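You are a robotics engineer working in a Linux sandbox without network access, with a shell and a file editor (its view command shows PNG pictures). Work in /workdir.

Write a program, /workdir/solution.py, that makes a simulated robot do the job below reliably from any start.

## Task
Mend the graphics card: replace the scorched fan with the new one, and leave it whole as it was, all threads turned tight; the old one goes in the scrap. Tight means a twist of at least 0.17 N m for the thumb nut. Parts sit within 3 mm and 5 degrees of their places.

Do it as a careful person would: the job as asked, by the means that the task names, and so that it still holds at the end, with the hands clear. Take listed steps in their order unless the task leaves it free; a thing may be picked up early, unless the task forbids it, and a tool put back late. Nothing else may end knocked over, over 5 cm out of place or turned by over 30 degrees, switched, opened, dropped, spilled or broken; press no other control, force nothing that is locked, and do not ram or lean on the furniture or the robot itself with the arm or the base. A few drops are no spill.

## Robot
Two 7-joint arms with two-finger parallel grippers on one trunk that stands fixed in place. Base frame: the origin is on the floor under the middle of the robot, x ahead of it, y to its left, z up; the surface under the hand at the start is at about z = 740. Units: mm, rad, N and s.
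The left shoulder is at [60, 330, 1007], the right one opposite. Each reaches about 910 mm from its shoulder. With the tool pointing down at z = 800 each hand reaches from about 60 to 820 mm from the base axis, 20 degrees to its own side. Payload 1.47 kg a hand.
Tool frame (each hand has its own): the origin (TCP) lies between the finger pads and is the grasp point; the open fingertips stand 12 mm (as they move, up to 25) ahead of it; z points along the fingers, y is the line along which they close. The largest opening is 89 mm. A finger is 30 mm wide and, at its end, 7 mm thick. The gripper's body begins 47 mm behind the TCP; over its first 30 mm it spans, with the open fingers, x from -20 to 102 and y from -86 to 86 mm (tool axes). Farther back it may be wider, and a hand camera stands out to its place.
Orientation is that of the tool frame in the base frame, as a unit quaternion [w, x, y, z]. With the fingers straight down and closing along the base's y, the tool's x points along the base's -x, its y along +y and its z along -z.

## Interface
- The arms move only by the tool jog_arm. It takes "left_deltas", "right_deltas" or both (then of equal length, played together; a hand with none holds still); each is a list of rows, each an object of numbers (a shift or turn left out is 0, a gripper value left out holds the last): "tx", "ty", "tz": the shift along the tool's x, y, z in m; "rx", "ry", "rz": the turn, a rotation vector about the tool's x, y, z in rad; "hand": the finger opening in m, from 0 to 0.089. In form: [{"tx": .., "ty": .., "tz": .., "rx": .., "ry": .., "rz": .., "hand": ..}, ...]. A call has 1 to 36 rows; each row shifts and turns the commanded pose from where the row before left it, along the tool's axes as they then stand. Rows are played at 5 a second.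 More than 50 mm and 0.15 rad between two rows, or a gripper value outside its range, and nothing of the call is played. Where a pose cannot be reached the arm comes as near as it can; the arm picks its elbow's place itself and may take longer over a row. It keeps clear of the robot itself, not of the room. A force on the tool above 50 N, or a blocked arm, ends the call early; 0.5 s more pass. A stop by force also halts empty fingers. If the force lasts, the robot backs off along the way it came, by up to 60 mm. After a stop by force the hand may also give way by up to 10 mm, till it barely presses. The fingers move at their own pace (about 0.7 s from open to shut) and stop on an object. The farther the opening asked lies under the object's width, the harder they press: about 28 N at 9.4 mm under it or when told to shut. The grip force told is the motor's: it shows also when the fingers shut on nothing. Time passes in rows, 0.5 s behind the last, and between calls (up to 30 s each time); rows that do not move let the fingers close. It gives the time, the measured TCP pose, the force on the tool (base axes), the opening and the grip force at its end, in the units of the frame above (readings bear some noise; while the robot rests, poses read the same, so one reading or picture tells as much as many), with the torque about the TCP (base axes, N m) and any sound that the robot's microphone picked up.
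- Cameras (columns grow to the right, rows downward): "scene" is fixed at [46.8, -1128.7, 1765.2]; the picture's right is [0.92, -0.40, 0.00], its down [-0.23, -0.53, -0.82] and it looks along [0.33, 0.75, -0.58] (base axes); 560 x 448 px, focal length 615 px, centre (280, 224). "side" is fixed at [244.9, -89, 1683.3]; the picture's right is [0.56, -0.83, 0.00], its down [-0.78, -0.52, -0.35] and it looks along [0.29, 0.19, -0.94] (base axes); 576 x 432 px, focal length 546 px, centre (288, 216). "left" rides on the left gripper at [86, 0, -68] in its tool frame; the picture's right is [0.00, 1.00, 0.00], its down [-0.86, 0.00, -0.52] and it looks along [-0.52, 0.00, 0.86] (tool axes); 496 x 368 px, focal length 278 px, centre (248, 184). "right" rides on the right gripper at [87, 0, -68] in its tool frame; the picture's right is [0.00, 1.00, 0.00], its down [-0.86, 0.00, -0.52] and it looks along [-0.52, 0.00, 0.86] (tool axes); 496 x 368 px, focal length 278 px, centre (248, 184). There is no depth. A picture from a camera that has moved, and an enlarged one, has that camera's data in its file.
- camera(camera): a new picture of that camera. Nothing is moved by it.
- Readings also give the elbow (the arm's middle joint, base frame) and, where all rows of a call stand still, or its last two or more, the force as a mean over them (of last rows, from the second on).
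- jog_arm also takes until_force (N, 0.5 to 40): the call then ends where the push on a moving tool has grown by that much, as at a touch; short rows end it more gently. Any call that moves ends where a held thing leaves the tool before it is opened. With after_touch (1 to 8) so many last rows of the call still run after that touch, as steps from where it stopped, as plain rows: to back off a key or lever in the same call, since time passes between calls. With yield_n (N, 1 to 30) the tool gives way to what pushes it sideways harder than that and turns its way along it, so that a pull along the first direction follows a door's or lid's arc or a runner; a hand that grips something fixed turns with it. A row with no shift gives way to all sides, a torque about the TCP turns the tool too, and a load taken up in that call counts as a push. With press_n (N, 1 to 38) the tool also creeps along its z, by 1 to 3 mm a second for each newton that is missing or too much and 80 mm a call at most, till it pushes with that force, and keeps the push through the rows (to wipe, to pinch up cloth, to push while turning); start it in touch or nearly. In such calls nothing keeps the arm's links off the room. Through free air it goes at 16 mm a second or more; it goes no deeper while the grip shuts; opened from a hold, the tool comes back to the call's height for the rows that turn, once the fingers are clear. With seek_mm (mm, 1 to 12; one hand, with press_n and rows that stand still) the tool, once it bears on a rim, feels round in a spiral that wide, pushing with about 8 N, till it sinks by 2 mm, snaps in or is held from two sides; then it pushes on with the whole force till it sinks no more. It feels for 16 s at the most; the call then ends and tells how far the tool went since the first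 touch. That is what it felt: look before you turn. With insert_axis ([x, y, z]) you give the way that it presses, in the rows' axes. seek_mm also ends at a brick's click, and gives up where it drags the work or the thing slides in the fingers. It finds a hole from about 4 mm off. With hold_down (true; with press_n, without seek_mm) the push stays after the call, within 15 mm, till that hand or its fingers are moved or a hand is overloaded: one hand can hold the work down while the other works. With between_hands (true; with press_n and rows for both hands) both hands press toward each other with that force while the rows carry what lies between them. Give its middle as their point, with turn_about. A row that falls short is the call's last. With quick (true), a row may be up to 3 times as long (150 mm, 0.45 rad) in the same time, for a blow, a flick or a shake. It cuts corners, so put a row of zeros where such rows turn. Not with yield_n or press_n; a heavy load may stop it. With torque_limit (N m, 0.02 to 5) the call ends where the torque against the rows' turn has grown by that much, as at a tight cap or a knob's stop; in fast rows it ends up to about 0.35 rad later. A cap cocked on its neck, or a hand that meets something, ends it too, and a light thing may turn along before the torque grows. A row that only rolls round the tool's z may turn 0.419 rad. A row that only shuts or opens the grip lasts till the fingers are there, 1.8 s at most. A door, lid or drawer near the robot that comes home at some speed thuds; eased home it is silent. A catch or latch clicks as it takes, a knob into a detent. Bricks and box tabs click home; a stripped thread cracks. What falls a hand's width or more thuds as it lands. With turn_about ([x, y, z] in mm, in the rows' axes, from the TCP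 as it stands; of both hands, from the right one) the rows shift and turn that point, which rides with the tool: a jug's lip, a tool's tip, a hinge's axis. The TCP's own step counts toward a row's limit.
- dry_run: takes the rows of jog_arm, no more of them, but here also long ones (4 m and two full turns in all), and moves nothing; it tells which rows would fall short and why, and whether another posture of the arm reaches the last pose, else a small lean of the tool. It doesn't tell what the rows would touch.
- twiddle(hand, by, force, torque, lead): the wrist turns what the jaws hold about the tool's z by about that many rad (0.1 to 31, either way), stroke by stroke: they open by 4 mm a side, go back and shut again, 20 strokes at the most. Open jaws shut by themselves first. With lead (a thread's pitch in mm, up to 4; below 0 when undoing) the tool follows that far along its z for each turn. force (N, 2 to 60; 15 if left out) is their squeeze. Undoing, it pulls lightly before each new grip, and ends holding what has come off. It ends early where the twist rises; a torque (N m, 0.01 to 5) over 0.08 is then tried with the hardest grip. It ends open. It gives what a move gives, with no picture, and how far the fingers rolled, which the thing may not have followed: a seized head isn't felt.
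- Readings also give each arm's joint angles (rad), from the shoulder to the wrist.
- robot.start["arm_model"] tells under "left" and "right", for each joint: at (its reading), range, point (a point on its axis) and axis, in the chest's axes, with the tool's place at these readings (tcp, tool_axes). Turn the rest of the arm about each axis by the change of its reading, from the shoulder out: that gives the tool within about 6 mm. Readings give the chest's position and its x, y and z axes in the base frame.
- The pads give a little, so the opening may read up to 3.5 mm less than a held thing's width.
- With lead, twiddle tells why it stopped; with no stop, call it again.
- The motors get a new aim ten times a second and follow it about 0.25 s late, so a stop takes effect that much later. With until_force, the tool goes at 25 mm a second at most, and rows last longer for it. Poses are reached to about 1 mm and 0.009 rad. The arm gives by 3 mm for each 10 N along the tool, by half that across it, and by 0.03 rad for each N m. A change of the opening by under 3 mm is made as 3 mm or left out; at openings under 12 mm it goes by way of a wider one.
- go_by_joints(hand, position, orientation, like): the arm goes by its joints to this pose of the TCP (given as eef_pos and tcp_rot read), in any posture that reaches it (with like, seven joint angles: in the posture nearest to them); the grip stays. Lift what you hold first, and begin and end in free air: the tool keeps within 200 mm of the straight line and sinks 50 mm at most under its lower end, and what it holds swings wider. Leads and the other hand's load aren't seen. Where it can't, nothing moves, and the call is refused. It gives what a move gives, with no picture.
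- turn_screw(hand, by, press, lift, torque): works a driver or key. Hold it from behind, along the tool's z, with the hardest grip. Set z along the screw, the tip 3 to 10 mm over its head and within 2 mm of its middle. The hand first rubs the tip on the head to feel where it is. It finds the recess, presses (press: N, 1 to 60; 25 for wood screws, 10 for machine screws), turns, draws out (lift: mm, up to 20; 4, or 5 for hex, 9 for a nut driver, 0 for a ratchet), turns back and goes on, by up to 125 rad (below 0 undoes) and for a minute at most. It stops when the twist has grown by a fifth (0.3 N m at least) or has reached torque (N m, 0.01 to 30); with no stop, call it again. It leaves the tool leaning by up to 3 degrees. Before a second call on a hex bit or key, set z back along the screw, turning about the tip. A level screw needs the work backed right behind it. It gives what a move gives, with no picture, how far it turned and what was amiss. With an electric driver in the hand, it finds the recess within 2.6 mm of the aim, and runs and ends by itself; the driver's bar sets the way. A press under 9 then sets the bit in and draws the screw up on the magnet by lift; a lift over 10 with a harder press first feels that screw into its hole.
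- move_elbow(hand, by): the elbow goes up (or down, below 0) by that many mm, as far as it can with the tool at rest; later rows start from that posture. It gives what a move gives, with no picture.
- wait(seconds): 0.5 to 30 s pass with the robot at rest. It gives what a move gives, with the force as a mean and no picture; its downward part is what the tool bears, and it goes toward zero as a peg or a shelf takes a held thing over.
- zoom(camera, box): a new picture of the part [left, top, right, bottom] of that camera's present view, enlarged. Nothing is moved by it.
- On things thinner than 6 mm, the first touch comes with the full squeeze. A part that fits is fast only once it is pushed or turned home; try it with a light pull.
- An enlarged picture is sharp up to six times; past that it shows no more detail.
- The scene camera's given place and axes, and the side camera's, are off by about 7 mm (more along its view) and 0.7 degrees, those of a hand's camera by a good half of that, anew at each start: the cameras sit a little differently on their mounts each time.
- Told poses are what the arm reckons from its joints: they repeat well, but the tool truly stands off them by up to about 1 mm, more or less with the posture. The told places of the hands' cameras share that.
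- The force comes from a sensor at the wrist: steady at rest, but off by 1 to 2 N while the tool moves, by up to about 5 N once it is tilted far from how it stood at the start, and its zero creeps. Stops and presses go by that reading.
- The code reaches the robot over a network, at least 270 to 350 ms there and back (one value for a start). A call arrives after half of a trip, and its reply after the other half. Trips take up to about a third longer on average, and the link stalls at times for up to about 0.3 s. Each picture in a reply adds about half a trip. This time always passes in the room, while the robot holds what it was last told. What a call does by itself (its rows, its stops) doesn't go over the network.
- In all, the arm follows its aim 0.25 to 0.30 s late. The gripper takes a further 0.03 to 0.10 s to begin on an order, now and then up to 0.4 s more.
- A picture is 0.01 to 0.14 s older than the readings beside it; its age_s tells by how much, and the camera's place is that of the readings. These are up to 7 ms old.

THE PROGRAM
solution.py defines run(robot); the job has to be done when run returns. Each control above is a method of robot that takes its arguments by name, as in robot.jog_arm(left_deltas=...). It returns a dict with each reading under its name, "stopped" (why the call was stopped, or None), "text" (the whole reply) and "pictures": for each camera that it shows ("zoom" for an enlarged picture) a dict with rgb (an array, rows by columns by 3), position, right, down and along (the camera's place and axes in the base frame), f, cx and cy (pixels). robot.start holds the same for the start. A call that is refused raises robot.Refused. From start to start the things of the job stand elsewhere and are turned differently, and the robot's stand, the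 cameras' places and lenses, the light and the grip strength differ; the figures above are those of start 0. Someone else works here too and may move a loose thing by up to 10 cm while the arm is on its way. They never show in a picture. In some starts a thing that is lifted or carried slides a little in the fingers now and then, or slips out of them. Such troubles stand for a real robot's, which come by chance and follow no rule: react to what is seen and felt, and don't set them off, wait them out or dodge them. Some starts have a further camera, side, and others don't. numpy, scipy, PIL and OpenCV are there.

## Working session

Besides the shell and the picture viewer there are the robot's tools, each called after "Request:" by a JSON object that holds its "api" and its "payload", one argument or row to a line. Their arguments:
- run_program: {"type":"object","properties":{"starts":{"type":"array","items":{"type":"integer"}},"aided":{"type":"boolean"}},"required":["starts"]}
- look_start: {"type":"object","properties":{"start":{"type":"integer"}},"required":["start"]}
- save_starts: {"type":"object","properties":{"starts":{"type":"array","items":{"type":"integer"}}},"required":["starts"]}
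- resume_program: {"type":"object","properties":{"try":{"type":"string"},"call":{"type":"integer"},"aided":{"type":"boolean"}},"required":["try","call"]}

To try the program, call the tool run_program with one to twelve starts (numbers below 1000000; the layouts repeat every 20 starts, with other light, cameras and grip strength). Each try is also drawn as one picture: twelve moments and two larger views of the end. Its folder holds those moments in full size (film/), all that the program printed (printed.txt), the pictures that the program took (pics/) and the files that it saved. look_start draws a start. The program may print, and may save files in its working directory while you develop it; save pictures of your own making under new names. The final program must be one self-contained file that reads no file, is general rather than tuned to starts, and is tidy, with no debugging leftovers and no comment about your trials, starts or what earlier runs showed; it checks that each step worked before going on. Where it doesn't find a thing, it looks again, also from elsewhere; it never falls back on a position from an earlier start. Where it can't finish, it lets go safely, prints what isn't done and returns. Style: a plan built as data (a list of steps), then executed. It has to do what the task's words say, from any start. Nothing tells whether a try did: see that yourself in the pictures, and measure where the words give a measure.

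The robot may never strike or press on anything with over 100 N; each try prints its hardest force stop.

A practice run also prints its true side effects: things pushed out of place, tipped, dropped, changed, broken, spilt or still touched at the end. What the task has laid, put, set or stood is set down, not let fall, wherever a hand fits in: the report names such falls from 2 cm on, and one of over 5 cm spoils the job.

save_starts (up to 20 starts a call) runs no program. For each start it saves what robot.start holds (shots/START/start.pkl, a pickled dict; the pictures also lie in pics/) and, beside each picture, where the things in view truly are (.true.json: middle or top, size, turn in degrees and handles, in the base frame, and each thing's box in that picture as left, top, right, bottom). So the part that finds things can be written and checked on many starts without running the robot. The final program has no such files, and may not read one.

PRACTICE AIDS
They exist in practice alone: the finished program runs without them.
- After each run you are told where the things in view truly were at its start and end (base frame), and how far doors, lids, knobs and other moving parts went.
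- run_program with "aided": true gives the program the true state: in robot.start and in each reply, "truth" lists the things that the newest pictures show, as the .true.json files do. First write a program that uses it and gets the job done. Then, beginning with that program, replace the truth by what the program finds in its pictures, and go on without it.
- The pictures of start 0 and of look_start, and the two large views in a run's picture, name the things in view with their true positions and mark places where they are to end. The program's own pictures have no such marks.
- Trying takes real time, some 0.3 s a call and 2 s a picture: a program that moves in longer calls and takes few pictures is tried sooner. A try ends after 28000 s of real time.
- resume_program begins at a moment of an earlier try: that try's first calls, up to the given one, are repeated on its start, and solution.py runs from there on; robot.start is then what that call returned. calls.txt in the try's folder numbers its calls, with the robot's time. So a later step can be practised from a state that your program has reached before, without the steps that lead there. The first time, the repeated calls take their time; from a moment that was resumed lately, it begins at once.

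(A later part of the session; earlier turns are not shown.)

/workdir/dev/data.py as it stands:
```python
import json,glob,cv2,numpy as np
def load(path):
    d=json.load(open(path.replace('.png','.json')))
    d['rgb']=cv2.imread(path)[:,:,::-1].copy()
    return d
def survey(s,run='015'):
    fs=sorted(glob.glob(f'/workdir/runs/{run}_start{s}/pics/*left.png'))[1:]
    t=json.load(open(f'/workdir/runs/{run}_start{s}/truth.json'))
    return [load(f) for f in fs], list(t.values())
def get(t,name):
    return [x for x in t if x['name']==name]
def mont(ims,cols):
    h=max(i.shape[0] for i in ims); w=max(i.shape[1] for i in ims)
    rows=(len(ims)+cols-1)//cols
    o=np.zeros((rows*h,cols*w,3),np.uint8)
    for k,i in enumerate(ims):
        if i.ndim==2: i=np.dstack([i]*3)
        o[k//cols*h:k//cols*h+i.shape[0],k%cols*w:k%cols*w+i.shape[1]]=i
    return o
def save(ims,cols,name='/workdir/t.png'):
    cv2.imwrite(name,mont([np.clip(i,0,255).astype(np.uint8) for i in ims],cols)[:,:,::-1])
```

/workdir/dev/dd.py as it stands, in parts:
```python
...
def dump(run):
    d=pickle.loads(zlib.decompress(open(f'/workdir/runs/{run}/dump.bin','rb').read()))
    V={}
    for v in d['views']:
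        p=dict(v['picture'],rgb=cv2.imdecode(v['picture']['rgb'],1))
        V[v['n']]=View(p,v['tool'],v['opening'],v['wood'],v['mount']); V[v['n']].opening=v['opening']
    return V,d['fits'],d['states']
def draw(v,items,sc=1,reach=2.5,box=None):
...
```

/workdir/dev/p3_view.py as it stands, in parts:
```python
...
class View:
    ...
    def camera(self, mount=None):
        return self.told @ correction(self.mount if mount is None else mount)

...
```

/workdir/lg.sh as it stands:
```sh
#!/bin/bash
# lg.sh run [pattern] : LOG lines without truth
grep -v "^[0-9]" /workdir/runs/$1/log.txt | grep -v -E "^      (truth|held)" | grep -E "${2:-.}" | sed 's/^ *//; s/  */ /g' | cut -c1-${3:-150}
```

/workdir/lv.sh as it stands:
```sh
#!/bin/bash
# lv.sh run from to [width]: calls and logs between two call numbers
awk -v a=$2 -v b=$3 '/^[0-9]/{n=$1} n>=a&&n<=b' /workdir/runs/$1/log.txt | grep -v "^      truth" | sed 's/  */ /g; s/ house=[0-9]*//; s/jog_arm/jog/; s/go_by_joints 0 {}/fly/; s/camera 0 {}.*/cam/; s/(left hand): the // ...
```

```bash
cd /workdir && ./lv.sh 036_start56 262 301 200; grep truth runs/036_start56/log.txt | tail -22 | head -8 | cut -c1-250
```

```text
262 744.6 jog 32 {} p=[390.9, 201.0, 816.9] h=20.6 w=29.7 f=[-0.3, -0.2, 0.0] 
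263 754.3 jog 32 {} p=[390.3, 200.6, 816.9] h=20.6 w=29.7 f=[-0.1, -0.1, -0.2] 
264 764.1 jog 32 {} p=[391.5, 201.0, 817.3] h=20.7 w=29.7 f=[0.0, -0.1, -0.2] 
265 774.0 jog 32 {} p=[391.3, 200.5, 816.9] h=20.8 w=29.7 f=[0.2, -0.1, -0.4] 
266 775.9 jog 4 {'torque_limit': 0.1} p=[389.9, 200.4, 816.8] h=-27.2 w=22.4 f=[-1.2, -2.3, 0.0] 
267 777.8 jog 4 {} p=[390.5, 201.0, 817.1] h=20.4 w=29.7 f=[0.2, 0.0, -0.3] 
268 779.8 jog 4 {'torque_limit': 0.1} p=[390.1, 200.5, 817.1] h=-27.4 w=22.4 f=[-0.5, -0.2, -0.1] 
269 781.7 jog 4 {} p=[390.9, 200.6, 817.2] h=20.5 w=29.7 f=[0.2, -0.1, -0.5] 
270 783.5 jog 4 {'torque_limit': 0.1} p=[389.8, 200.6, 816.7] h=-27.3 w=22.4 f=[-2.5, 0.3, 1.1] 
271 785.4 jog 4 {} p=[390.8, 200.9, 817.1] h=20.5 w=29.7 f=[0.3, -0.2, -0.5] 
272 787.4 jog 4 {'torque_limit': 0.1} p=[390.2, 200.4, 816.9] h=-27.0 w=22.4 f=[-0.1, -0.4, -0.1] 
273 789.2 jog 4 {} p=[390.9, 200.6, 817.1] h=20.7 w=29.7 f=[0.2, -0.1, -0.5] 
274 791.1 jog 4 {'torque_limit': 0.1} p=[390.2, 200.2, 816.6] h=-27.4 w=22.4 f=[-1.0, -2.6, -0.4] 
275 793.0 jog 4 {} p=[390.2, 200.8, 817.0] h=20.6 w=29.7 f=[0.2, 0.0, -0.5] 
276 795.0 jog 4 {'torque_limit': 0.1} p=[390.0, 200.3, 817.1] h=-27.2 w=22.4 f=[-0.9, -2.6, -0.3] 
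277 796.9 jog 4 {} p=[390.4, 200.9, 816.7] h=20.5 w=29.7 f=[0.1, 0.0, -0.3] 
278 799.1 jog 4 {'torque_limit': 0.1} p=[390.3, 200.1, 816.8] h=-27.5 w=22.4 f=[-1.6, -2.4, -0.1] 
279 801.0 jog 4 {} p=[390.8, 201.8, 817.4] h=20.7 w=29.7 f=[0.1, 0.3, -0.5] 
280 802.9 jog 4 {'torque_limit': 0.1} p=[390.1, 200.3, 816.6] h=-27.1 w=22.4 f=[-1.0, -1.3, -0.5] 
281 804.7 jog 4 {} p=[390.8, 200.5, 817.1] h=20.6 w=29.7 f=[0.1, -0.2, -0.4] 
282 806.6 jog 4 {'torque_limit': 0.1} p=[390.2, 200.7, 816.8] h=-22.6 w=22.4 f=[0.7, -0.1, -0.5] stopped in row 4 torque grew by the amount asked; the commanded pose is n 
283 808.2 jog 2 {} p=[390.2, 200.8, 816.8] h=-22.5 w=29.7 f=[0.2, -0.2, -0.5] 
284 810.1 jog 5 {} p=[390.8, 201.1, 816.6] h=16.8 w=29.7 f=[0.1, -0.2, -0.4] 
285 817.8 twiddle 0 {'by': 0.7, 'torque': 0.25} p=[390.6, 201.7, 818.0] h=-23.5 w=34.8 f=[0.3, -0.1, -0.5] fingers rolled: 0.698 strokes: 1
 [285 818s] twiddle None -20.2 0.698 1 34.8
286 819.1 jog 2 {} p=[390.6, 201.6, 818.0] h=-23.5 w=30.0 f=[0.2, -0.1, -0.4] 
287 821.2 jog 6 {} p=[390.0, 199.7, 816.4] h=20.6 w=30.8 f=[-2.2, -2.3, 0.3] 
288 822.9 jog 4 {'torque_limit': 0.1} p=[390.0, 201.3, 816.3] h=20.3 w=22.4 f=[-2.0, 1.2, 1.1] stopped in row 3 torque grew by the amount asked; the commanded pose is n 
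289 824.4 jog 2 {} p=[390.1, 201.3, 816.3] h=20.4 w=29.7 f=[0.2, 0.1, -0.6] 
290 825.5 jog 1 {} p=[391.2, 200.7, 816.2] h=16.7 w=29.7 f=[0.3, 0.0, -0.5] 
291 840.3 twiddle 0 {'by': 0.7, 'torque': 0.25} p=[391.8, 201.4, 817.9] h=-34.4 w=34.8 f=[0.2, 0.0, -0.5] fingers rolled: 0.698 strokes: 2
 [291 840s] twiddle None -31.1 0.698 2 34.8
292 841.8 jog 2 {} p=[391.8, 201.4, 817.9] h=-34.4 w=30.0 f=[0.3, 0.1, -0.4] 
293 844.1 jog 7 {} p=[390.9, 201.4, 816.2] h=20.7 w=30.0 f=[0.0, -0.1, -0.3] 
294 845.6 jog 4 {'torque_limit': 0.1} p=[390.1, 201.2, 816.3] h=17.2 w=22.4 f=[-0.2, -1.4, -0.4] stopped in row 3 torque grew by the amount asked; the commanded pose is n 
295 847.0 jog 2 {} p=[390.7, 202.4, 816.1] h=17.2 w=30.0 f=[0.2, -0.1, -0.3] 
296 848.1 jog 1 {} p=[391.4, 202.0, 816.2] h=16.8 w=30.0 f=[0.1, 0.0, -0.2] 
297 863.9 twiddle 0 {'by': 0.7, 'torque': 0.25} p=[392.0, 202.4, 814.2] h=0.3 w=0.0 f=[0.0, -0.1, -0.2] the grip shut on nothing fingers rolled: 0.227 strokes: 1
 [297 864s] twiddle the grip shut on nothing 3.7 0.227 1 0.0
298 865.6 jog 2 {} p=[392.0, 202.4, 814.2] h=0.3 w=30.0 f=[0.1, -0.1, -0.2] 
299 867.0 jog 3 {} p=[390.9, 200.9, 816.1] h=20.6 w=30.0 f=[-0.1, -0.2, -0.2] 
300 869.1 jog 4 {'torque_limit': 0.1} p=[390.4, 200.8, 816.1] h=-27.0 w=0.0 f=[0.1, -0.1, -0.2] 
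 [300 869s] SETBACK the near nut is not in the fingers
301 870.2 jog 1 {} p=[390.6, 200.7, 816.3] h=-26.9 w=0.0 f=[0.1, -0.2, -0.3] 
      truth card 431 199 769 y-93 t0; shro 560 388 758 y-79 t0; fan 436 246 778 y-109 t0; fan 430 152 778 y-94 t0; nut 543 148 748 y9 t0; nut 478 37 748 y-7 t0; old 622 58 754 y-106 t0; tray 622 58 750 y-38 t0
      truth card 431 199 769 y-93 t0; shro 560 388 758 y-79 t0; fan 436 246 778 y-109 t0; fan 430 152 778 y-94 t0; nut 543 148 748 y9 t0; nut 478 37 748 y-7 t0; old 622 58 754 y-106 t0; tray 622 58 750 y-38 t0
      truth card 431 199 769 y-93 t0; shro 560 388 758 y-79 t0; fan 436 246 778 y-109 t0; fan 430 152 778 y-94 t0; nut 543 148 748 y9 t0; nut 478 37 748 y-7 t0; old 622 58 754 y-106 t0; tray 622 58 750 y-38 t0
      truth card 431 199 769 y-93 t0; shro 560 388 758 y-79 t0; fan 436 246 778 y-109 t0; fan 430 152 778 y-94 t0; nut 543 148 748 y9 t0; nut 478 37 748 y-7 t0; old 622 58 754 y-106 t0; tray 622 58 750 y-38 t0
      truth card 431 199 769 y-93 t0; shro 387 204 834 y-92 t0; fan 436 246 778 y-109 t0; fan 430 152 778 y-94 t0; nut 543 148 748 y9 t0; nut 478 37 748 y-7 t0; old 622 58 754 y-106 t0; tray 622 58 750 y-38 t0
      truth card 431 199 769 y-93 t0; shro 432 199 784 y-94 t0; fan 436 246 778 y-109 t0; fan 430 152 778 y-94 t0; nut 543 148 748 y9 t0; nut 478 37 748 y-7 t0; old 622 58 754 y-106 t0; tray 622 58 750 y-38 t0
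      truth card 431 199 769 y-93 t0; shro 432 199 784 y-94 t0; fan 436 246 778 y-109 t0; fan 430 152 778 y-94 t0; nut 543 148 748 y9 t0; nut 478 37 748 y-7 t0; old 622 58 754 y-106 t0; tray 622 58 750 y-38 t0
      truth card 431 199 769 y-93 t0; shro 432 199 784 y-94 t0; fan 436 246 778 y-109 t0; fan 430 152 778 y-94 t0; nut 354 188 822 y44 t1; nut 478 37 748 y-7 t0; old 622 58 754 y-106 t0; tray 622 58 750 y-38 t0
```

```bash
cd /workdir && ./lg.sh 036_start63 . 190 | sed -n '20,60p'; ./lv.sh 036_start63 126 133 200;  ./lv.sh 036_start63 142 149 200; ./lv.sh 036_start63 332 345 200
```

```text
[50 95s] card unease 0.0
[53 102s] measure card [686.01 132.33 739.2 ] -99.48 d [0.01 0.33 0. ] 0.9 64
[53 102s] measure near nut [644.93 139.13 785.2 ] -99.48 d [ 0.35 -0.12 0. ] 1.0 34
[58 115s] twiddle None 20.1 -0.698 1 34.4
[63 121s] measure card [686.15 132.32 739.2 ] -99.51 d [ 0.14 -0.02 0. ] 0.9 63
[63 121s] measure near nut [645.09 139.11 785.2 ] -99.51 d [ 0.37 -0.15 0. ] 1.0 34
[68 132s] pull 4.6 22.4 [-0.28 -0.02 -1.8 ]
[84 262s] pull 0.11 22.4 [-0.28 -0.12 0.2 ]
[90 277s] set down near nut [680. 292.] True -0.5
[91 278s] STEP take off the far thumb nut
[91 278s] card unease 0.0
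[95 285s] measure card [683.47 132.2 739.2 ] -99.24 d [-2.67 -0.12 0. ] 0.98 106
[95 285s] measure far nut [725.32 125.25 785.2 ] -99.24 d [ 0.39 -0.21 0. ] 1.0 34
[100 299s] twiddle None 19.9 -0.698 1 34.4
[105 305s] measure card [683.55 131.93 739.2 ] -99.23 d [ 0.08 -0.27 0. ] 0.98 106
[105 305s] measure far nut [725.3 124.99 785.2 ] -99.23 d [ 0.29 -0.21 0. ] 0.91 31
[110 316s] pull 2.09 22.4 [-0. 0.03 -1.5 ]
[126 446s] pull 0.0 22.4 [-0. 0.13 0.3 ]
[131 456s] SETBACK the far nut is not in the fingers
[141 468s] inspect far nut [752. 284. 739.] [760.4 279.4 740.4] 39.1 0.91 flat 0.14 62 askew [753.5 284.7 737.7] 7.1 0.51 238
[147 481s] SETBACK the far nut is not in the fingers
[157 496s] inspect far nut [824. 256. 739.] [820.1 255.4 739.1] 22.1 0.91 flat 0.55 288 askew [825.2 256.2 740.4] 5.8 0.77 283
[163 505s] spot card [684. 132.] -100 1.0
[163 505s] spot tray [594. -96.] -30 0.96
[163 505s] STEP take off the shroud
[163 505s] card unease 0.0
[166 512s] measure card [684.05 131.84 739.2 ] -99.59 d [ 0.05 -0.16 0. ] 0.97 111
[169 518s] hold shroud [4.00e-02 5.50e-01 4.75e+01] 12.8
[174 532s] set down shroud [544. 140.] True -0.3
[175 534s] STEP put the scorched fan in the scrap
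[179 540s] spot tray [594. -96.] -30 0.93
[179 540s] fan in tray [205. 290. 4.] 0.0
[182 545s] measure card [683.63 131.95 739.2 ] -99.88 d [-0.42 0.11 0. ] 0.88 212
[186 553s] hold old fan [-0.36 -0.24 36.2 ] 32.8
[191 565s] set down old fan [594. -96.] True 0.0
[196 572s] spot tray [594. -96.] -30 0.93
[196 572s] fan in tray [0. 0. 4.] 0.81
[196 572s] STEP fit the new fan
[199 578s] measure new fan [598.78 337.5 739.2 ] 0.21 d [-0.83 -0.24 0. ] 0.95 199
[202 584s] hold new fan [-0.06 0.13 36.7 ] 32.8
[205 588s] in hand new fan level [-0.27 -1.58 35.62] [0.03 1.72 1.09] 0.74 126
126 445.7 jog 5 {} p=[725.3, 125.1, 820.5] h=14.4 w=22.4 f=[-0.2, 0.0, -0.6] 
 [126 446s] pull 0.0 22.4 [-0. 0.13 0.3 ]
127 446.9 jog 1 {} p=[725.3, 124.8, 818.7] h=14.4 w=22.4 f=[0.0, -0.4, -0.2] 
128 449.1 jog 6 {'uf': 6} p=[725.6, 125.8, 831.5] h=14.4 w=22.4 f=[-0.4, 0.2, -0.3] 
 held far nut off [ 1.4 0.3 -1.4] tilt 0 yaw 24
129 450.3 jog 1 {} p=[725.8, 124.5, 835.5] h=14.4 w=22.4 f=[-0.2, -0.1, -0.6] 
 held far nut off [ 1.2 -0. -1.4] tilt 0 yaw 24
130 453.6 jog 12 {} p=[752.1, 283.6, 835.1] h=1.7 w=22.4 f=[-0.2, -0.3, -0.6] 
 held far nut off [ 0.9 -0.2 -0.8] tilt 0 yaw 23
131 455.6 jog 11 {'uf': 4} p=[752.1, 283.4, 804.3] h=1.8 w=0.0 f=[0.1, -0.1, -0.5] stopped in row 7 held thing left the tool; the commanded pose is now the 
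 held far nut off [ 0.1 -0.6 35.4] tilt 0 yaw 23
 [131 456s] SETBACK the far nut is not in the fingers
132 456.8 jog 1 {} p=[752.2, 283.7, 804.5] h=1.8 w=0.0 f=[0.0, -0.1, -0.4] 
 held far nut off [-0.1 -0.3 35.6] tilt 0 yaw 23
133 458.3 jog 2 {} p=[752.2, 283.7, 804.5] h=1.8 w=6.0 f=[0.0, -0.2, -0.3] 
142 471.8 jog 2 {} p=[652.6, 229.0, 889.4] h=0.2 w=38.0 f=[0.2, -0.3, -0.3] 
143 474.1 fly p=[746.0, 280.1, 835.6] h=1.7 w=38.0 f=[0.2, -0.2, -0.5] 
144 475.7 jog 3 {} p=[746.3, 280.6, 810.5] h=1.7 w=38.0 f=[0.7, 0.0, -0.5] 
145 477.0 jog 2 {} p=[747.8, 281.7, 790.1] h=1.7 w=38.0 f=[0.1, -0.4, -0.2] 
146 479.4 jog 6 {'uf': 4} p=[750.0, 282.7, 766.6] h=1.7 w=38.0 f=[-0.4, 0.0, 0.2] stopped in row 6 force on the tool changed by as much as was asked; the c 
147 481.2 jog 2 {} p=[750.0, 282.7, 766.5] h=1.7 w=0.0 f=[0.3, -0.5, -0.6] 
 [147 481s] SETBACK the far nut is not in the fingers
148 482.3 jog 1 {} p=[750.0, 282.7, 766.6] h=1.7 w=0.0 f=[0.3, -0.5, -0.5] 
149 483.8 jog 2 {} p=[750.0, 282.7, 766.6] h=1.7 w=6.0 f=[0.1, -0.4, -0.7] 
332 913.1 zoom 0 {} p=[684.4, 115.5, 845.0] h=13.8 w=22.0 f=[0.4, -0.4, -0.7] 
 held far nut off [ 0.7 0.8 -0.8] tilt 1 yaw 22
 [332 913s] in hand far nut level [-9.33 0.75 29.41] [ 1.27 -0.93 1.44] 0.52 44
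 [332 913s] measure card [683.54 132.42 739.2 ] -100.03 d [ 0.51 -0.1 0. ] 1.0 77
333 913.1 zoom 0 {} p=[684.4, 115.5, 845.0] h=13.8 w=22.0 f=[0.4, -0.4, -0.7] 
 held far nut off [-0.8 -0.4 0.1] tilt 1 yaw 22
 [333 913s] measure pin for the far nut [725.82 125.88 785.2 ] 13.78 d [0.92 0.77 0. ] 0.65 55
334 916.9 jog 4 {} p=[721.3, 125.3, 845.0] h=13.7 w=22.0 f=[-0.1, -0.4, 0.1] 
 held far nut off [-0.7 -0.6 0.2] tilt 1 yaw 22
335 918.4 jog 3 {} p=[721.4, 125.7, 831.5] h=13.7 w=22.0 f=[0.1, -0.2, -0.7] 
 held far nut off [-0.9 -1.2 0.6] tilt 1 yaw 22
336 920.7 jog 24 {'uf': 2.5} p=[721.5, 124.8, 829.0] h=13.7 w=22.0 f=[0.2, -0.6, -0.4] stopped in row 7 force on the tool changed by as much as was asked; the c 
 held far nut off [-0.7 -1.1 0.1] tilt 1 yaw 22
 [336 921s] probe far nut (0, 0) True 8.65 [ 0.06 -0.79] [0.2, -0.6, -0.4]
337 921.8 jog 1 {} p=[721.5, 125.0, 832.9] h=13.7 w=22.0 f=[0.1, -0.7, -0.1] 
 held far nut off [-0.8 -0.9 0. ] tilt 1 yaw 22
338 922.9 jog 1 {} p=[721.4, 125.5, 837.1] h=13.7 w=22.0 f=[0.3, -0.6, -0.4] 
 held far nut off [-0.6 -1.4 0.3] tilt 1 yaw 22
339 924.4 jog 3 {} p=[683.7, 116.2, 843.8] h=13.7 w=22.0 f=[0.2, -0.6, -0.2] 
 held far nut off [-2.7 -1.2 -1. ] tilt 0 yaw 22
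340 924.4 cam
 held far nut off [-2.7 -1.2 -1. ] tilt 0 yaw 22
341 924.4 zoom 0 {} p=[683.7, 116.2, 843.8] h=13.7 w=22.0 f=[0.2, -0.6, -0.2] 
 held far nut off [-2.9 -0.3 -1.1] tilt 0 yaw 22
 [341 924s] in hand far nut level [-19.86 2.03 41.68] [ -3.74 -2.24 -15.61] 0.49 45
 [341 924s] SETBACK the far nut slid in the fingers
342 926.8 jog 1 {} p=[683.9, 116.2, 844.4] h=13.7 w=22.0 f=[0.2, -0.5, -0.3] 
 held far nut off [-2.9 -0.3 -1.6] tilt 0 yaw 22
343 929.6 jog 9 {} p=[572.2, 150.0, 837.1] h=-13.9 w=22.0 f=[-0.5, -0.1, 0.2] 
 held far nut off [-3. -1. -1.9] tilt 0 yaw 22
344 932.7 jog 11 {'uf': 4} p=[572.3, 149.4, 785.4] h=-13.9 w=22.0 f=[-0.2, 0.0, -0.4] 
 held far nut off [-3.1 -0.6 -1.7] tilt 0 yaw 22
345 936.1 jog 18 {'uf': 2.5} p=[572.0, 149.7, 770.4] h=-13.9 w=22.0 f=[0.0, -0.3, 0.1] stopped in row 12 force on the tool changed by as much as was asked; the 
 held far nut off [-3. -1.3 -1.6] tilt 0 yaw 23
 [345 936s] set down far nut [572. 150.] True 0.65
```

```bash
cd /workdir && cat > solution.py <<'EOF'
import numpy as np
def run(robot):
    def yaws(r):
        t = robot.camera(camera='left')['truth']
        c = [x for x in t if x['name'] == 'graphics card'][0]
        p = np.array(r['left_eef_pos'][:2])
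        n = min((x for x in t if x['name'] == 'thumb nut'), key=lambda x: np.linalg.norm(x['centre'][:2] - p))
        return f"card {c['yaw']:.0f} {c['centre']} t{c.get('tilt')} rel {(n['yaw'] - c['yaw']) % 360:.0f} z {n['centre'][2]} p {r['left_eef_pos']} f {r['left_wrist_force']} tz {r['left_ft_torque'][2]} {(r['stopped'] or '')[:40]}"
    print('start', yaws(robot.start))
    r = robot.jog_arm(left_deltas=[{'hand': 0.0}, {}, {}]); print('grip', yaws(r))
    r = robot.jog_arm(left_deltas=[{'tz': 0.002}]*2 + [{}]); print('push', yaws(r))
    for k in range(7):
        r = robot.jog_arm(left_deltas=[{'rz': 0.03}]*3); print('turn', yaws(r))
    r = robot.jog_arm(left_deltas=[{'hand': 0.03}, {'tz': -0.004}, {}]); print('open', yaws(r))
EOF
```

```text
(no output)
```

Request:
{"api": "resume_program", "payload": {
  "try": "036_start56",
  "call": 284,
  "aided": true
}}

```text
start 56: the program ran to its end; ended at 832 s after 21 calls; force stops 0; side effects: none; picture: runs/037_start56/film.png
truly, at the start (base frame, mm): graphics card middle [433.0, 198.0, 769.0], turned -92.0 degrees; fan shroud middle [435.0, 197.0, 784.0], turned -92.0 degrees; fan middle [593.0, 220.0, 750.0], turned -111.0 degrees; fan middle [433.0, 150.0, 778.0], turned -92.0 degrees; thumb nut middle [393.0, 199.0, 794.0], turned -92.0 degrees; thumb nut middle [477.0, 195.0, 794.0], turned -92.0 degrees; scorched fan middle [437.0, 244.0, 778.0], turned -92.0 degrees; scrap top [622.0, 58.0, 744.0], turned 142.0 degrees; key switch middle [520.0, -115.0, 748.0], turned -90.0 degrees; key switch middle [570.0, -115.0, 748.0], turned -90.0 degrees; key switch middle [520.0, -165.0, 748.0], turned -90.0 degrees; scrap tray middle [622.0, 58.0, 750.0], turned -38.0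 degrees; key switch middle [570.0, -165.0, 748.0], turned -90.0 degrees; key switch middle [620.0, -115.0, 748.0], turned -90.0 degrees; keypad circuit board middle [430.0, -215.0, 763.0], turned -90.0 degrees; key switch middle [620.0, -165.0, 748.0], turned -90.0 degrees
truly, at the end (base frame, mm): graphics card middle [429.0, 198.0, 769.0], turned -95.0 degrees; fan shroud middle [432.0, 197.0, 784.0], turned -94.0 degrees; fan middle [435.0, 244.0, 778.0], turned -110.0 degrees; fan middle [427.0, 150.0, 778.0], turned -94.0 degrees; thumb nut middle [389.0, 201.0, 794.0], turned 6.0 degrees; thumb nut middle [478.0, 37.0, 748.0], turned -7.0 degrees; scorched fan middle [622.0, 58.0, 754.0], turned -106.0 degrees; scrap top [622.0, 58.0, 744.0], turned 142.0 degrees; scrap tray middle [622.0, 58.0, 750.0], turned -38.0 degrees; switch plate middle [430.0, -385.0, 756.0], turned -90.0 degrees; plate rest middle [430.0, -385.0, 747.0], turned -90.0 degrees; keypad circuit board middle [430.0, -215.0, 763.0], turned -90.0 degrees; key switch middle [520.0, -115.0, 748.0], turned -90.0 degrees; macro pad case middle [572.0, -300.0, 750.0], turned -90.0 degrees; key switch middle [570.0, -115.0, 748.0], turned -90.0 degrees; key switch middle [520.0, -165.0, 748.0], turned -90.0 degrees
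start card -95 [429.0, 199.0, 769.0] t0 rel 139 z 794.0 p [390.9, 201.1, 816.6] f [0.1, -0.2, -0.4] tz 0.01 
grip card -95 [429.0, 198.0, 769.0] t0 rel 139 z 794.0 p [390.8, 201.6, 816.6] f [-0.2, 1.4, -0.5] tz 0.06 
push card -95 [429.0, 198.0, 769.0] t0 rel 137 z 794.0 p [391.2, 201.5, 816.3] f [-4.4, 4.3, 11.2] tz 0.06 
turn card -95 [429.0, 198.0, 769.0] t0 rel 132 z 794.0 p [391.4, 201.2, 816.3] f [-5.7, 4.3, 12.6] tz 0.1 
turn card -95 [429.0, 198.0, 769.0] t0 rel 126 z 794.0 p [391.4, 201.1, 816.1] f [-1.7, 3.8, 8.3] tz 0.16 
turn card -95 [429.0, 198.0, 769.0] t0 rel 121 z 794.0 p [391.4, 200.9, 816.1] f [-2.8, 1.0, 8.3] tz 0.11 
turn card -95 [429.0, 198.0, 769.0] t0 rel 116 z 794.0 p [391.4, 200.7, 816.1] f [-2.3, 1.2, 8.0] tz 0.13 
turn card -95 [429.0, 198.0, 769.0] t0 rel 111 z 794.0 p [391.4, 200.5, 816.1] f [-2.0, 0.7, 7.0] tz 0.25 
turn card -95 [429.0, 198.0, 769.0] t0 rel 106 z 794.0 p [391.4, 200.3, 816.1] f [-1.8, 0.6, 7.5] tz 0.34 
turn card -95 [429.0, 198.0, 769.0] t0 rel 101 z 794.0 p [391.4, 200.1, 816.0] f [-2.9, 1.4, 8.5] tz 0.24 
open card -95 [429.0, 198.0, 769.0] t0 rel 101 z 794.0 p [390.9, 201.2, 816.8] f [0.4, -0.1, -0.4] tz 0.02
```

```bash
cd /workdir && cat > solution.py <<'EOF'
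import numpy as np
def run(robot):
    def yaws(r):
        t = robot.camera(camera='left')['truth']
        c = [x for x in t if x['name'] == 'graphics card'][0]
        p = np.array(r['left_eef_pos'][:2])
        n = min((x for x in t if x['name'] == 'thumb nut'), key=lambda x: np.linalg.norm(x['centre'][:2] - p))
        extra = [l for l in r['text'].split('\n') if 'sound' in l or 'crack' in l]
        return f"card {c['yaw']:.0f} rel {(n['yaw'] - c['yaw']) % 360:.0f} z {r['left_eef_pos'][2]} fz {r['left_wrist_force'][2]} w {r['left_grip_width']} {extra} {(r['stopped'] or '')[:40]}"
    for s in range(3):
        r = robot.jog_arm(left_deltas=[{'hand': 0.0}, {}] + [{'tz': 0.003}]*2 + [{}]); print('push', yaws(r))
        for k in range(4):
            tz = []
            for j in range(4):
                r = robot.jog_arm(left_deltas=[{'rz': 0.045}]); tz.append(r['left_ft_torque'][2])
                if 'crack' in r['text']: print('CRACK')
            print(tz, yaws(r))
        r = robot.jog_arm(left_deltas=[{'hand': 0.03}, {'tz': -0.006}, {'rz': -0.36}, {'rz': -0.36}, {}])
EOF
```

```text
(no output)
```

Request:
{"api": "resume_program", "payload": {
  "try": "036_start56",
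  "call": 284,
  "aided": true
}}

```text
start 56: the program ran to its end; ended at 885 s after 69 calls; force stops 0; side effects: none; picture: runs/038_start56/film.png
truly, at the start (base frame, mm): graphics card middle [433.0, 198.0, 769.0], turned -92.0 degrees; fan shroud middle [435.0, 197.0, 784.0], turned -92.0 degrees; fan middle [593.0, 220.0, 750.0], turned -111.0 degrees; fan middle [433.0, 150.0, 778.0], turned -92.0 degrees; thumb nut middle [393.0, 199.0, 794.0], turned -92.0 degrees; thumb nut middle [477.0, 195.0, 794.0], turned -92.0 degrees; scorched fan middle [437.0, 244.0, 778.0], turned -92.0 degrees; scrap top [622.0, 58.0, 744.0], turned 142.0 degrees; key switch middle [520.0, -115.0, 748.0], turned -90.0 degrees; key switch middle [570.0, -115.0, 748.0], turned -90.0 degrees; key switch middle [520.0, -165.0, 748.0], turned -90.0 degrees; scrap tray middle [622.0, 58.0, 750.0], turned -38.0 degrees; key switch middle [570.0, -165.0, 748.0], turned -90.0 degrees; key switch middle [620.0, -115.0, 748.0], turned -90.0 degrees; keypad circuit board middle [430.0, -215.0, 763.0], turned -90.0 degrees; key switch middle [620.0, -165.0, 748.0], turned -90.0 degrees
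truly, at the end (base frame, mm): graphics card middle [430.0, 197.0, 769.0], turned -96.0 degrees; fan shroud middle [433.0, 196.0, 784.0], turned -95.0 degrees; fan middle [437.0, 243.0, 778.0], turned -111.0 degrees; fan middle [428.0, 149.0, 778.0], turned -95.0 degrees; thumb nut middle [390.0, 201.0, 794.0], turned -2.0 degrees; thumb nut middle [478.0, 37.0, 748.0], turned -7.0 degrees; scorched fan middle [622.0, 58.0, 754.0], turned -106.0 degrees; scrap top [622.0, 58.0, 744.0], turned 142.0 degrees; scrap tray middle [622.0, 58.0, 750.0], turned -38.0 degrees; switch plate middle [430.0, -385.0, 756.0], turned -90.0 degrees; plate rest middle [430.0, -385.0, 747.0], turned -90.0 degrees; keypad circuit board middle [430.0, -215.0, 763.0], turned -90.0 degrees; key switch middle [520.0, -115.0, 748.0], turned -90.0 degrees; macro pad case middle [572.0, -300.0, 750.0], turned -90.0 degrees; key switch middle [570.0, -115.0, 748.0], turned -90.0 degrees; key switch middle [520.0, -165.0, 748.0], turned -90.0 degrees
push card -95 rel 136 z 816.2 fz 17.9 w 22.4 [] 
[0.08, 0.04, 0.08, 0.11] card -95 rel 126 z 815.9 fz 14.6 w 22.4 [] 
[0.16, 0.17, 0.18, 0.23] card -95 rel 116 z 815.8 fz 14.3 w 22.4 [] 
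[0.25, 0.21, 0.35, 0.3] card -95 rel 106 z 815.8 fz 14.5 w 22.4 [] 
[0.3, 0.32, 0.28, 0.34] card -95 rel 101 z 815.1 fz 9.4 w 23.2 [] 
push card -95 rel 101 z 815.9 fz 16.4 w 23.5 [] 
[0.19, 0.21, 0.21, 0.18] card -95 rel 100 z 814.2 fz 10.6 w 24.0 [] 
[0.15, 0.12, 0.06, 0.04] card -95 rel 100 z 813.1 fz 5.5 w 23.5 [] 
[0.04, -0.04, -0.06, 0.01] card -95 rel 100 z 812.2 fz 1.6 w 22.4 [] 
[0.22, 0.33, 0.43, 0.42] card -95 rel 96 z 812.1 fz 3.7 w 22.4 [] 
push card -96 rel 96 z 816.1 fz 14.4 w 22.7 [] 
[0.3, 0.23, 0.25, 0.26] card -96 rel 95 z 814.7 fz 9.0 w 23.5 [] 
[0.23, 0.24, 0.19, 0.14] card -96 rel 94 z 813.2 fz 5.3 w 24.0 [] 
[0.13, 0.09, 0.09, 0.07] card -96 rel 94 z 812.1 fz 4.4 w 23.2 [] 
[0.04, -0.17, 0.14, 0.19] card -96 rel 94 z 812.2 fz 4.1 w 21.9 []
```

```bash
cd /workdir && awk '/^[0-9]/{n=$1} n>=133&&n<=163' runs/036_start63/log.txt | grep -E "truth|inspect" | sed 's/card[^;]*; //; s/shro[^;]*; //; s/fan [^;]*; //g; s/old[^;]*; //; s/tray.*//' | cut -c1-170; grep -n "measure far nut\|hold far nut\|in hand far\|set down far" runs/036_start63/log.txt; cat dev/dd.py dev/t3.py
```

```text
      truth nut 677 292 748 y24 t0; nut 752 284 748 y25 t0; old 693 178 778 y-100 t0
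      truth nut 677 292 748 y24 t0; nut 752 284 748 y25 t0; 
      truth nut 677 292 748 y24 t0; nut 752 284 748 y25 t0; 
   [141 468s] inspect far nut [752. 284. 739.] [760.4 279.4 740.4] 39.1 0.91 flat 0.14 62 askew [753.5 284.7 737.7] 7.1 0.51 238
      truth nut 677 292 748 y24 t0; nut 825 256 748 y23 t0; old 693 178 778 y-100 t0
      truth nut 677 292 748 y24 t0; nut 825 256 748 y23 t0; 
      truth nut 677 292 748 y24 t0; nut 825 256 748 y23 t0; 
   [157 496s] inspect far nut [824. 256. 739.] [820.1 255.4 739.1] 22.1 0.91 flat 0.55 288 askew [825.2 256.2 740.4] 5.8 0.77 283
      truth nut 677 292 748 y24 t0; nut 825 256 748 y23 t0; 
      truth nut 677 292 748 y24 t0; nut 825 256 748 y23 t0; 
      truth nut 677 292 748 y24 t0; nut 825 256 748 y23 t0; 
152:   [95 285s] measure far nut [725.32 125.25 785.2 ] -99.24 d [ 0.39 -0.21  0.  ] 1.0 34
166:   [105 305s] measure far nut [725.3  124.99 785.2 ] -99.23 d [ 0.29 -0.21  0.  ] 0.91 31
555:   [325 900s] measure far nut [824.51 256.05 739.2 ] -112.03 d [-0.11 -0.31  0.  ] 1.0 40
559:   [328 907s] hold far nut [-10.87  -0.46  30.28] 22.0
570:   [332 913s] in hand far nut level [-9.33  0.75 29.41] [ 1.27 -0.93  1.44] 0.52 44
595:   [341 924s] in hand far nut level [-19.86   2.03  41.68] [ -3.74  -2.24 -15.61] 0.49 45
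605:   [345 936s] set down far nut [572. 150.] True 0.65
625:   [357 956s] measure far nut [572.63 149.56 739.2 ] -126.07 d [-3.3   1.68  0.  ] 1.0 33
629:   [360 962s] hold far nut [ 0.16 -0.33 28.5 ] 22.0
640:   [364 967s] in hand far nut level [-0.65  0.14 28.52] [-0.68 -0.65 -0.02] 1.0 80
665:   [373 980s] in hand far nut level [-0.16 -0.34 28.56] [ 0.37  0.58 -0.04] 1.0 80
722:   [416 1152s] measure far nut [725.61 125.99 785.2 ] -99.65 d [0.28 0.07 0.  ] 0.88 30
import sys,zlib,pickle,importlib.util
from data import *
from build import source
LOG=lambda *a: None
exec(source())
np.set_printoptions(precision=2,suppress=True,linewidth=200)
def dump(run):
    d=pickle.loads(zlib.decompress(open(f'/workdir/runs/{run}/dump.bin','rb').read()))
    V={}
    for v in d['views']:
        p=dict(v['picture'],rgb=cv2.imdecode(v['picture']['rgb'],1))
        V[v['n']]=View(p,v['tool'],v['opening'],v['wood'],v['mount']); V[v['n']].opening=v['opening']
    return V,d['fits'],d['states']
def draw(v,items,sc=1,reach=2.5,box=None):
    im=cv2.resize(v.rgb*np.float32([140,120,90]),None,fx=sc,fy=sc,interpolation=cv2.INTER_CUBIC)
    m=cv2.resize(v.clear,(im.shape[1],im.shape[0]),interpolation=cv2.INTER_NEAREST)
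    im[m==0]+=np.float32([0,0,25])
    for shape,pose in items:
        s=placed(Edges(*shape),pose); seen,hit,px,n=v.search(s,reach)
        for p,q,a,h in zip(v.project(s.points),px,seen,hit):
            if a: cv2.circle(im,tuple(np.int32(np.round((p+.5)*sc-.5))),1,(0,255,0),-1)
            if h: cv2.circle(im,tuple(np.int32(np.round((q+.5)*sc-.5))),1 if sc>1 else 0,(255,0,255),-1)
    if box:
        c=(v.project(placed(Edges(*items[0][0]),items[0][1]).points.mean(0))*sc).astype(int)
        im=np.pad(im,((box,box),(box,box),(0,0)))
        c=np.clip(c,0,[im.shape[1]-2*box,im.shape[0]-2*box])
        im=im[c[1]:c[1]+2*box,c[0]:c[0]+2*box]
    return np.ascontiguousarray(im)
if __name__=='__main__':
    # dd.py run cols scale n n n ...
    V,F,S=dump(sys.argv[1]); sc=float(sys.argv[3])
    ns=[int(x) for x in sys.argv[4:]] or sorted(V)
    if ns[0]<0: ns=sorted(V)[ns[0]:]
    ims=[]
    for n in ns:
        im=draw(V[n],[(f['shape'],f['result'][0]) for f in F if f['n']==[n]],sc)
        cv2.putText(im,str(n),(4,16),0,.6,(255,255,0),2); ims.append(im)
    save(ims,int(sys.argv[2])); print('states',{n:s[0] for n,s in S.items()})
from dd import *
ims=[]
for run,ns in [(a.split(':')[0],[int(x) for x in a.split(':')[1].split(',')]) for a in sys.argv[3:]]:
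    V,F,S=dump(run)
    for n in ns:
        im=draw(V[n],[(f['shape'],f['result'][0]) for f in F if f['n']==[n]][:int(sys.argv[2])],1)
        cv2.putText(im,run[-2:]+':'+str(n),(4,16),0,.6,(255,255,0),2); ims.append(im)
save(ims,int(sys.argv[1]))
```

```bash
cd /workdir/dev && python3 - <<'EOF'
from dd import *
V,F,S=dump('036_start63')
ims=[]
for n in (137,139,141,153,155,157):
    fs=[f for f in F if n in f['n']]
    ims.append(draw(V[n],[(fs[0]['shape'],fs[0]['result'][0])],6,box=170))
for n in (332,341):
    fs=[f for f in F if f['n']==[n]]
    im=draw(V[n],[(fs[0]['shape'],fs[0]['result'][0])],1); print(im.shape)
    ims.append(cv2.resize(im,(340,340)))
save(ims,4)
EOF
```

```text
(368, 496, 3)
(368, 496, 3)
```

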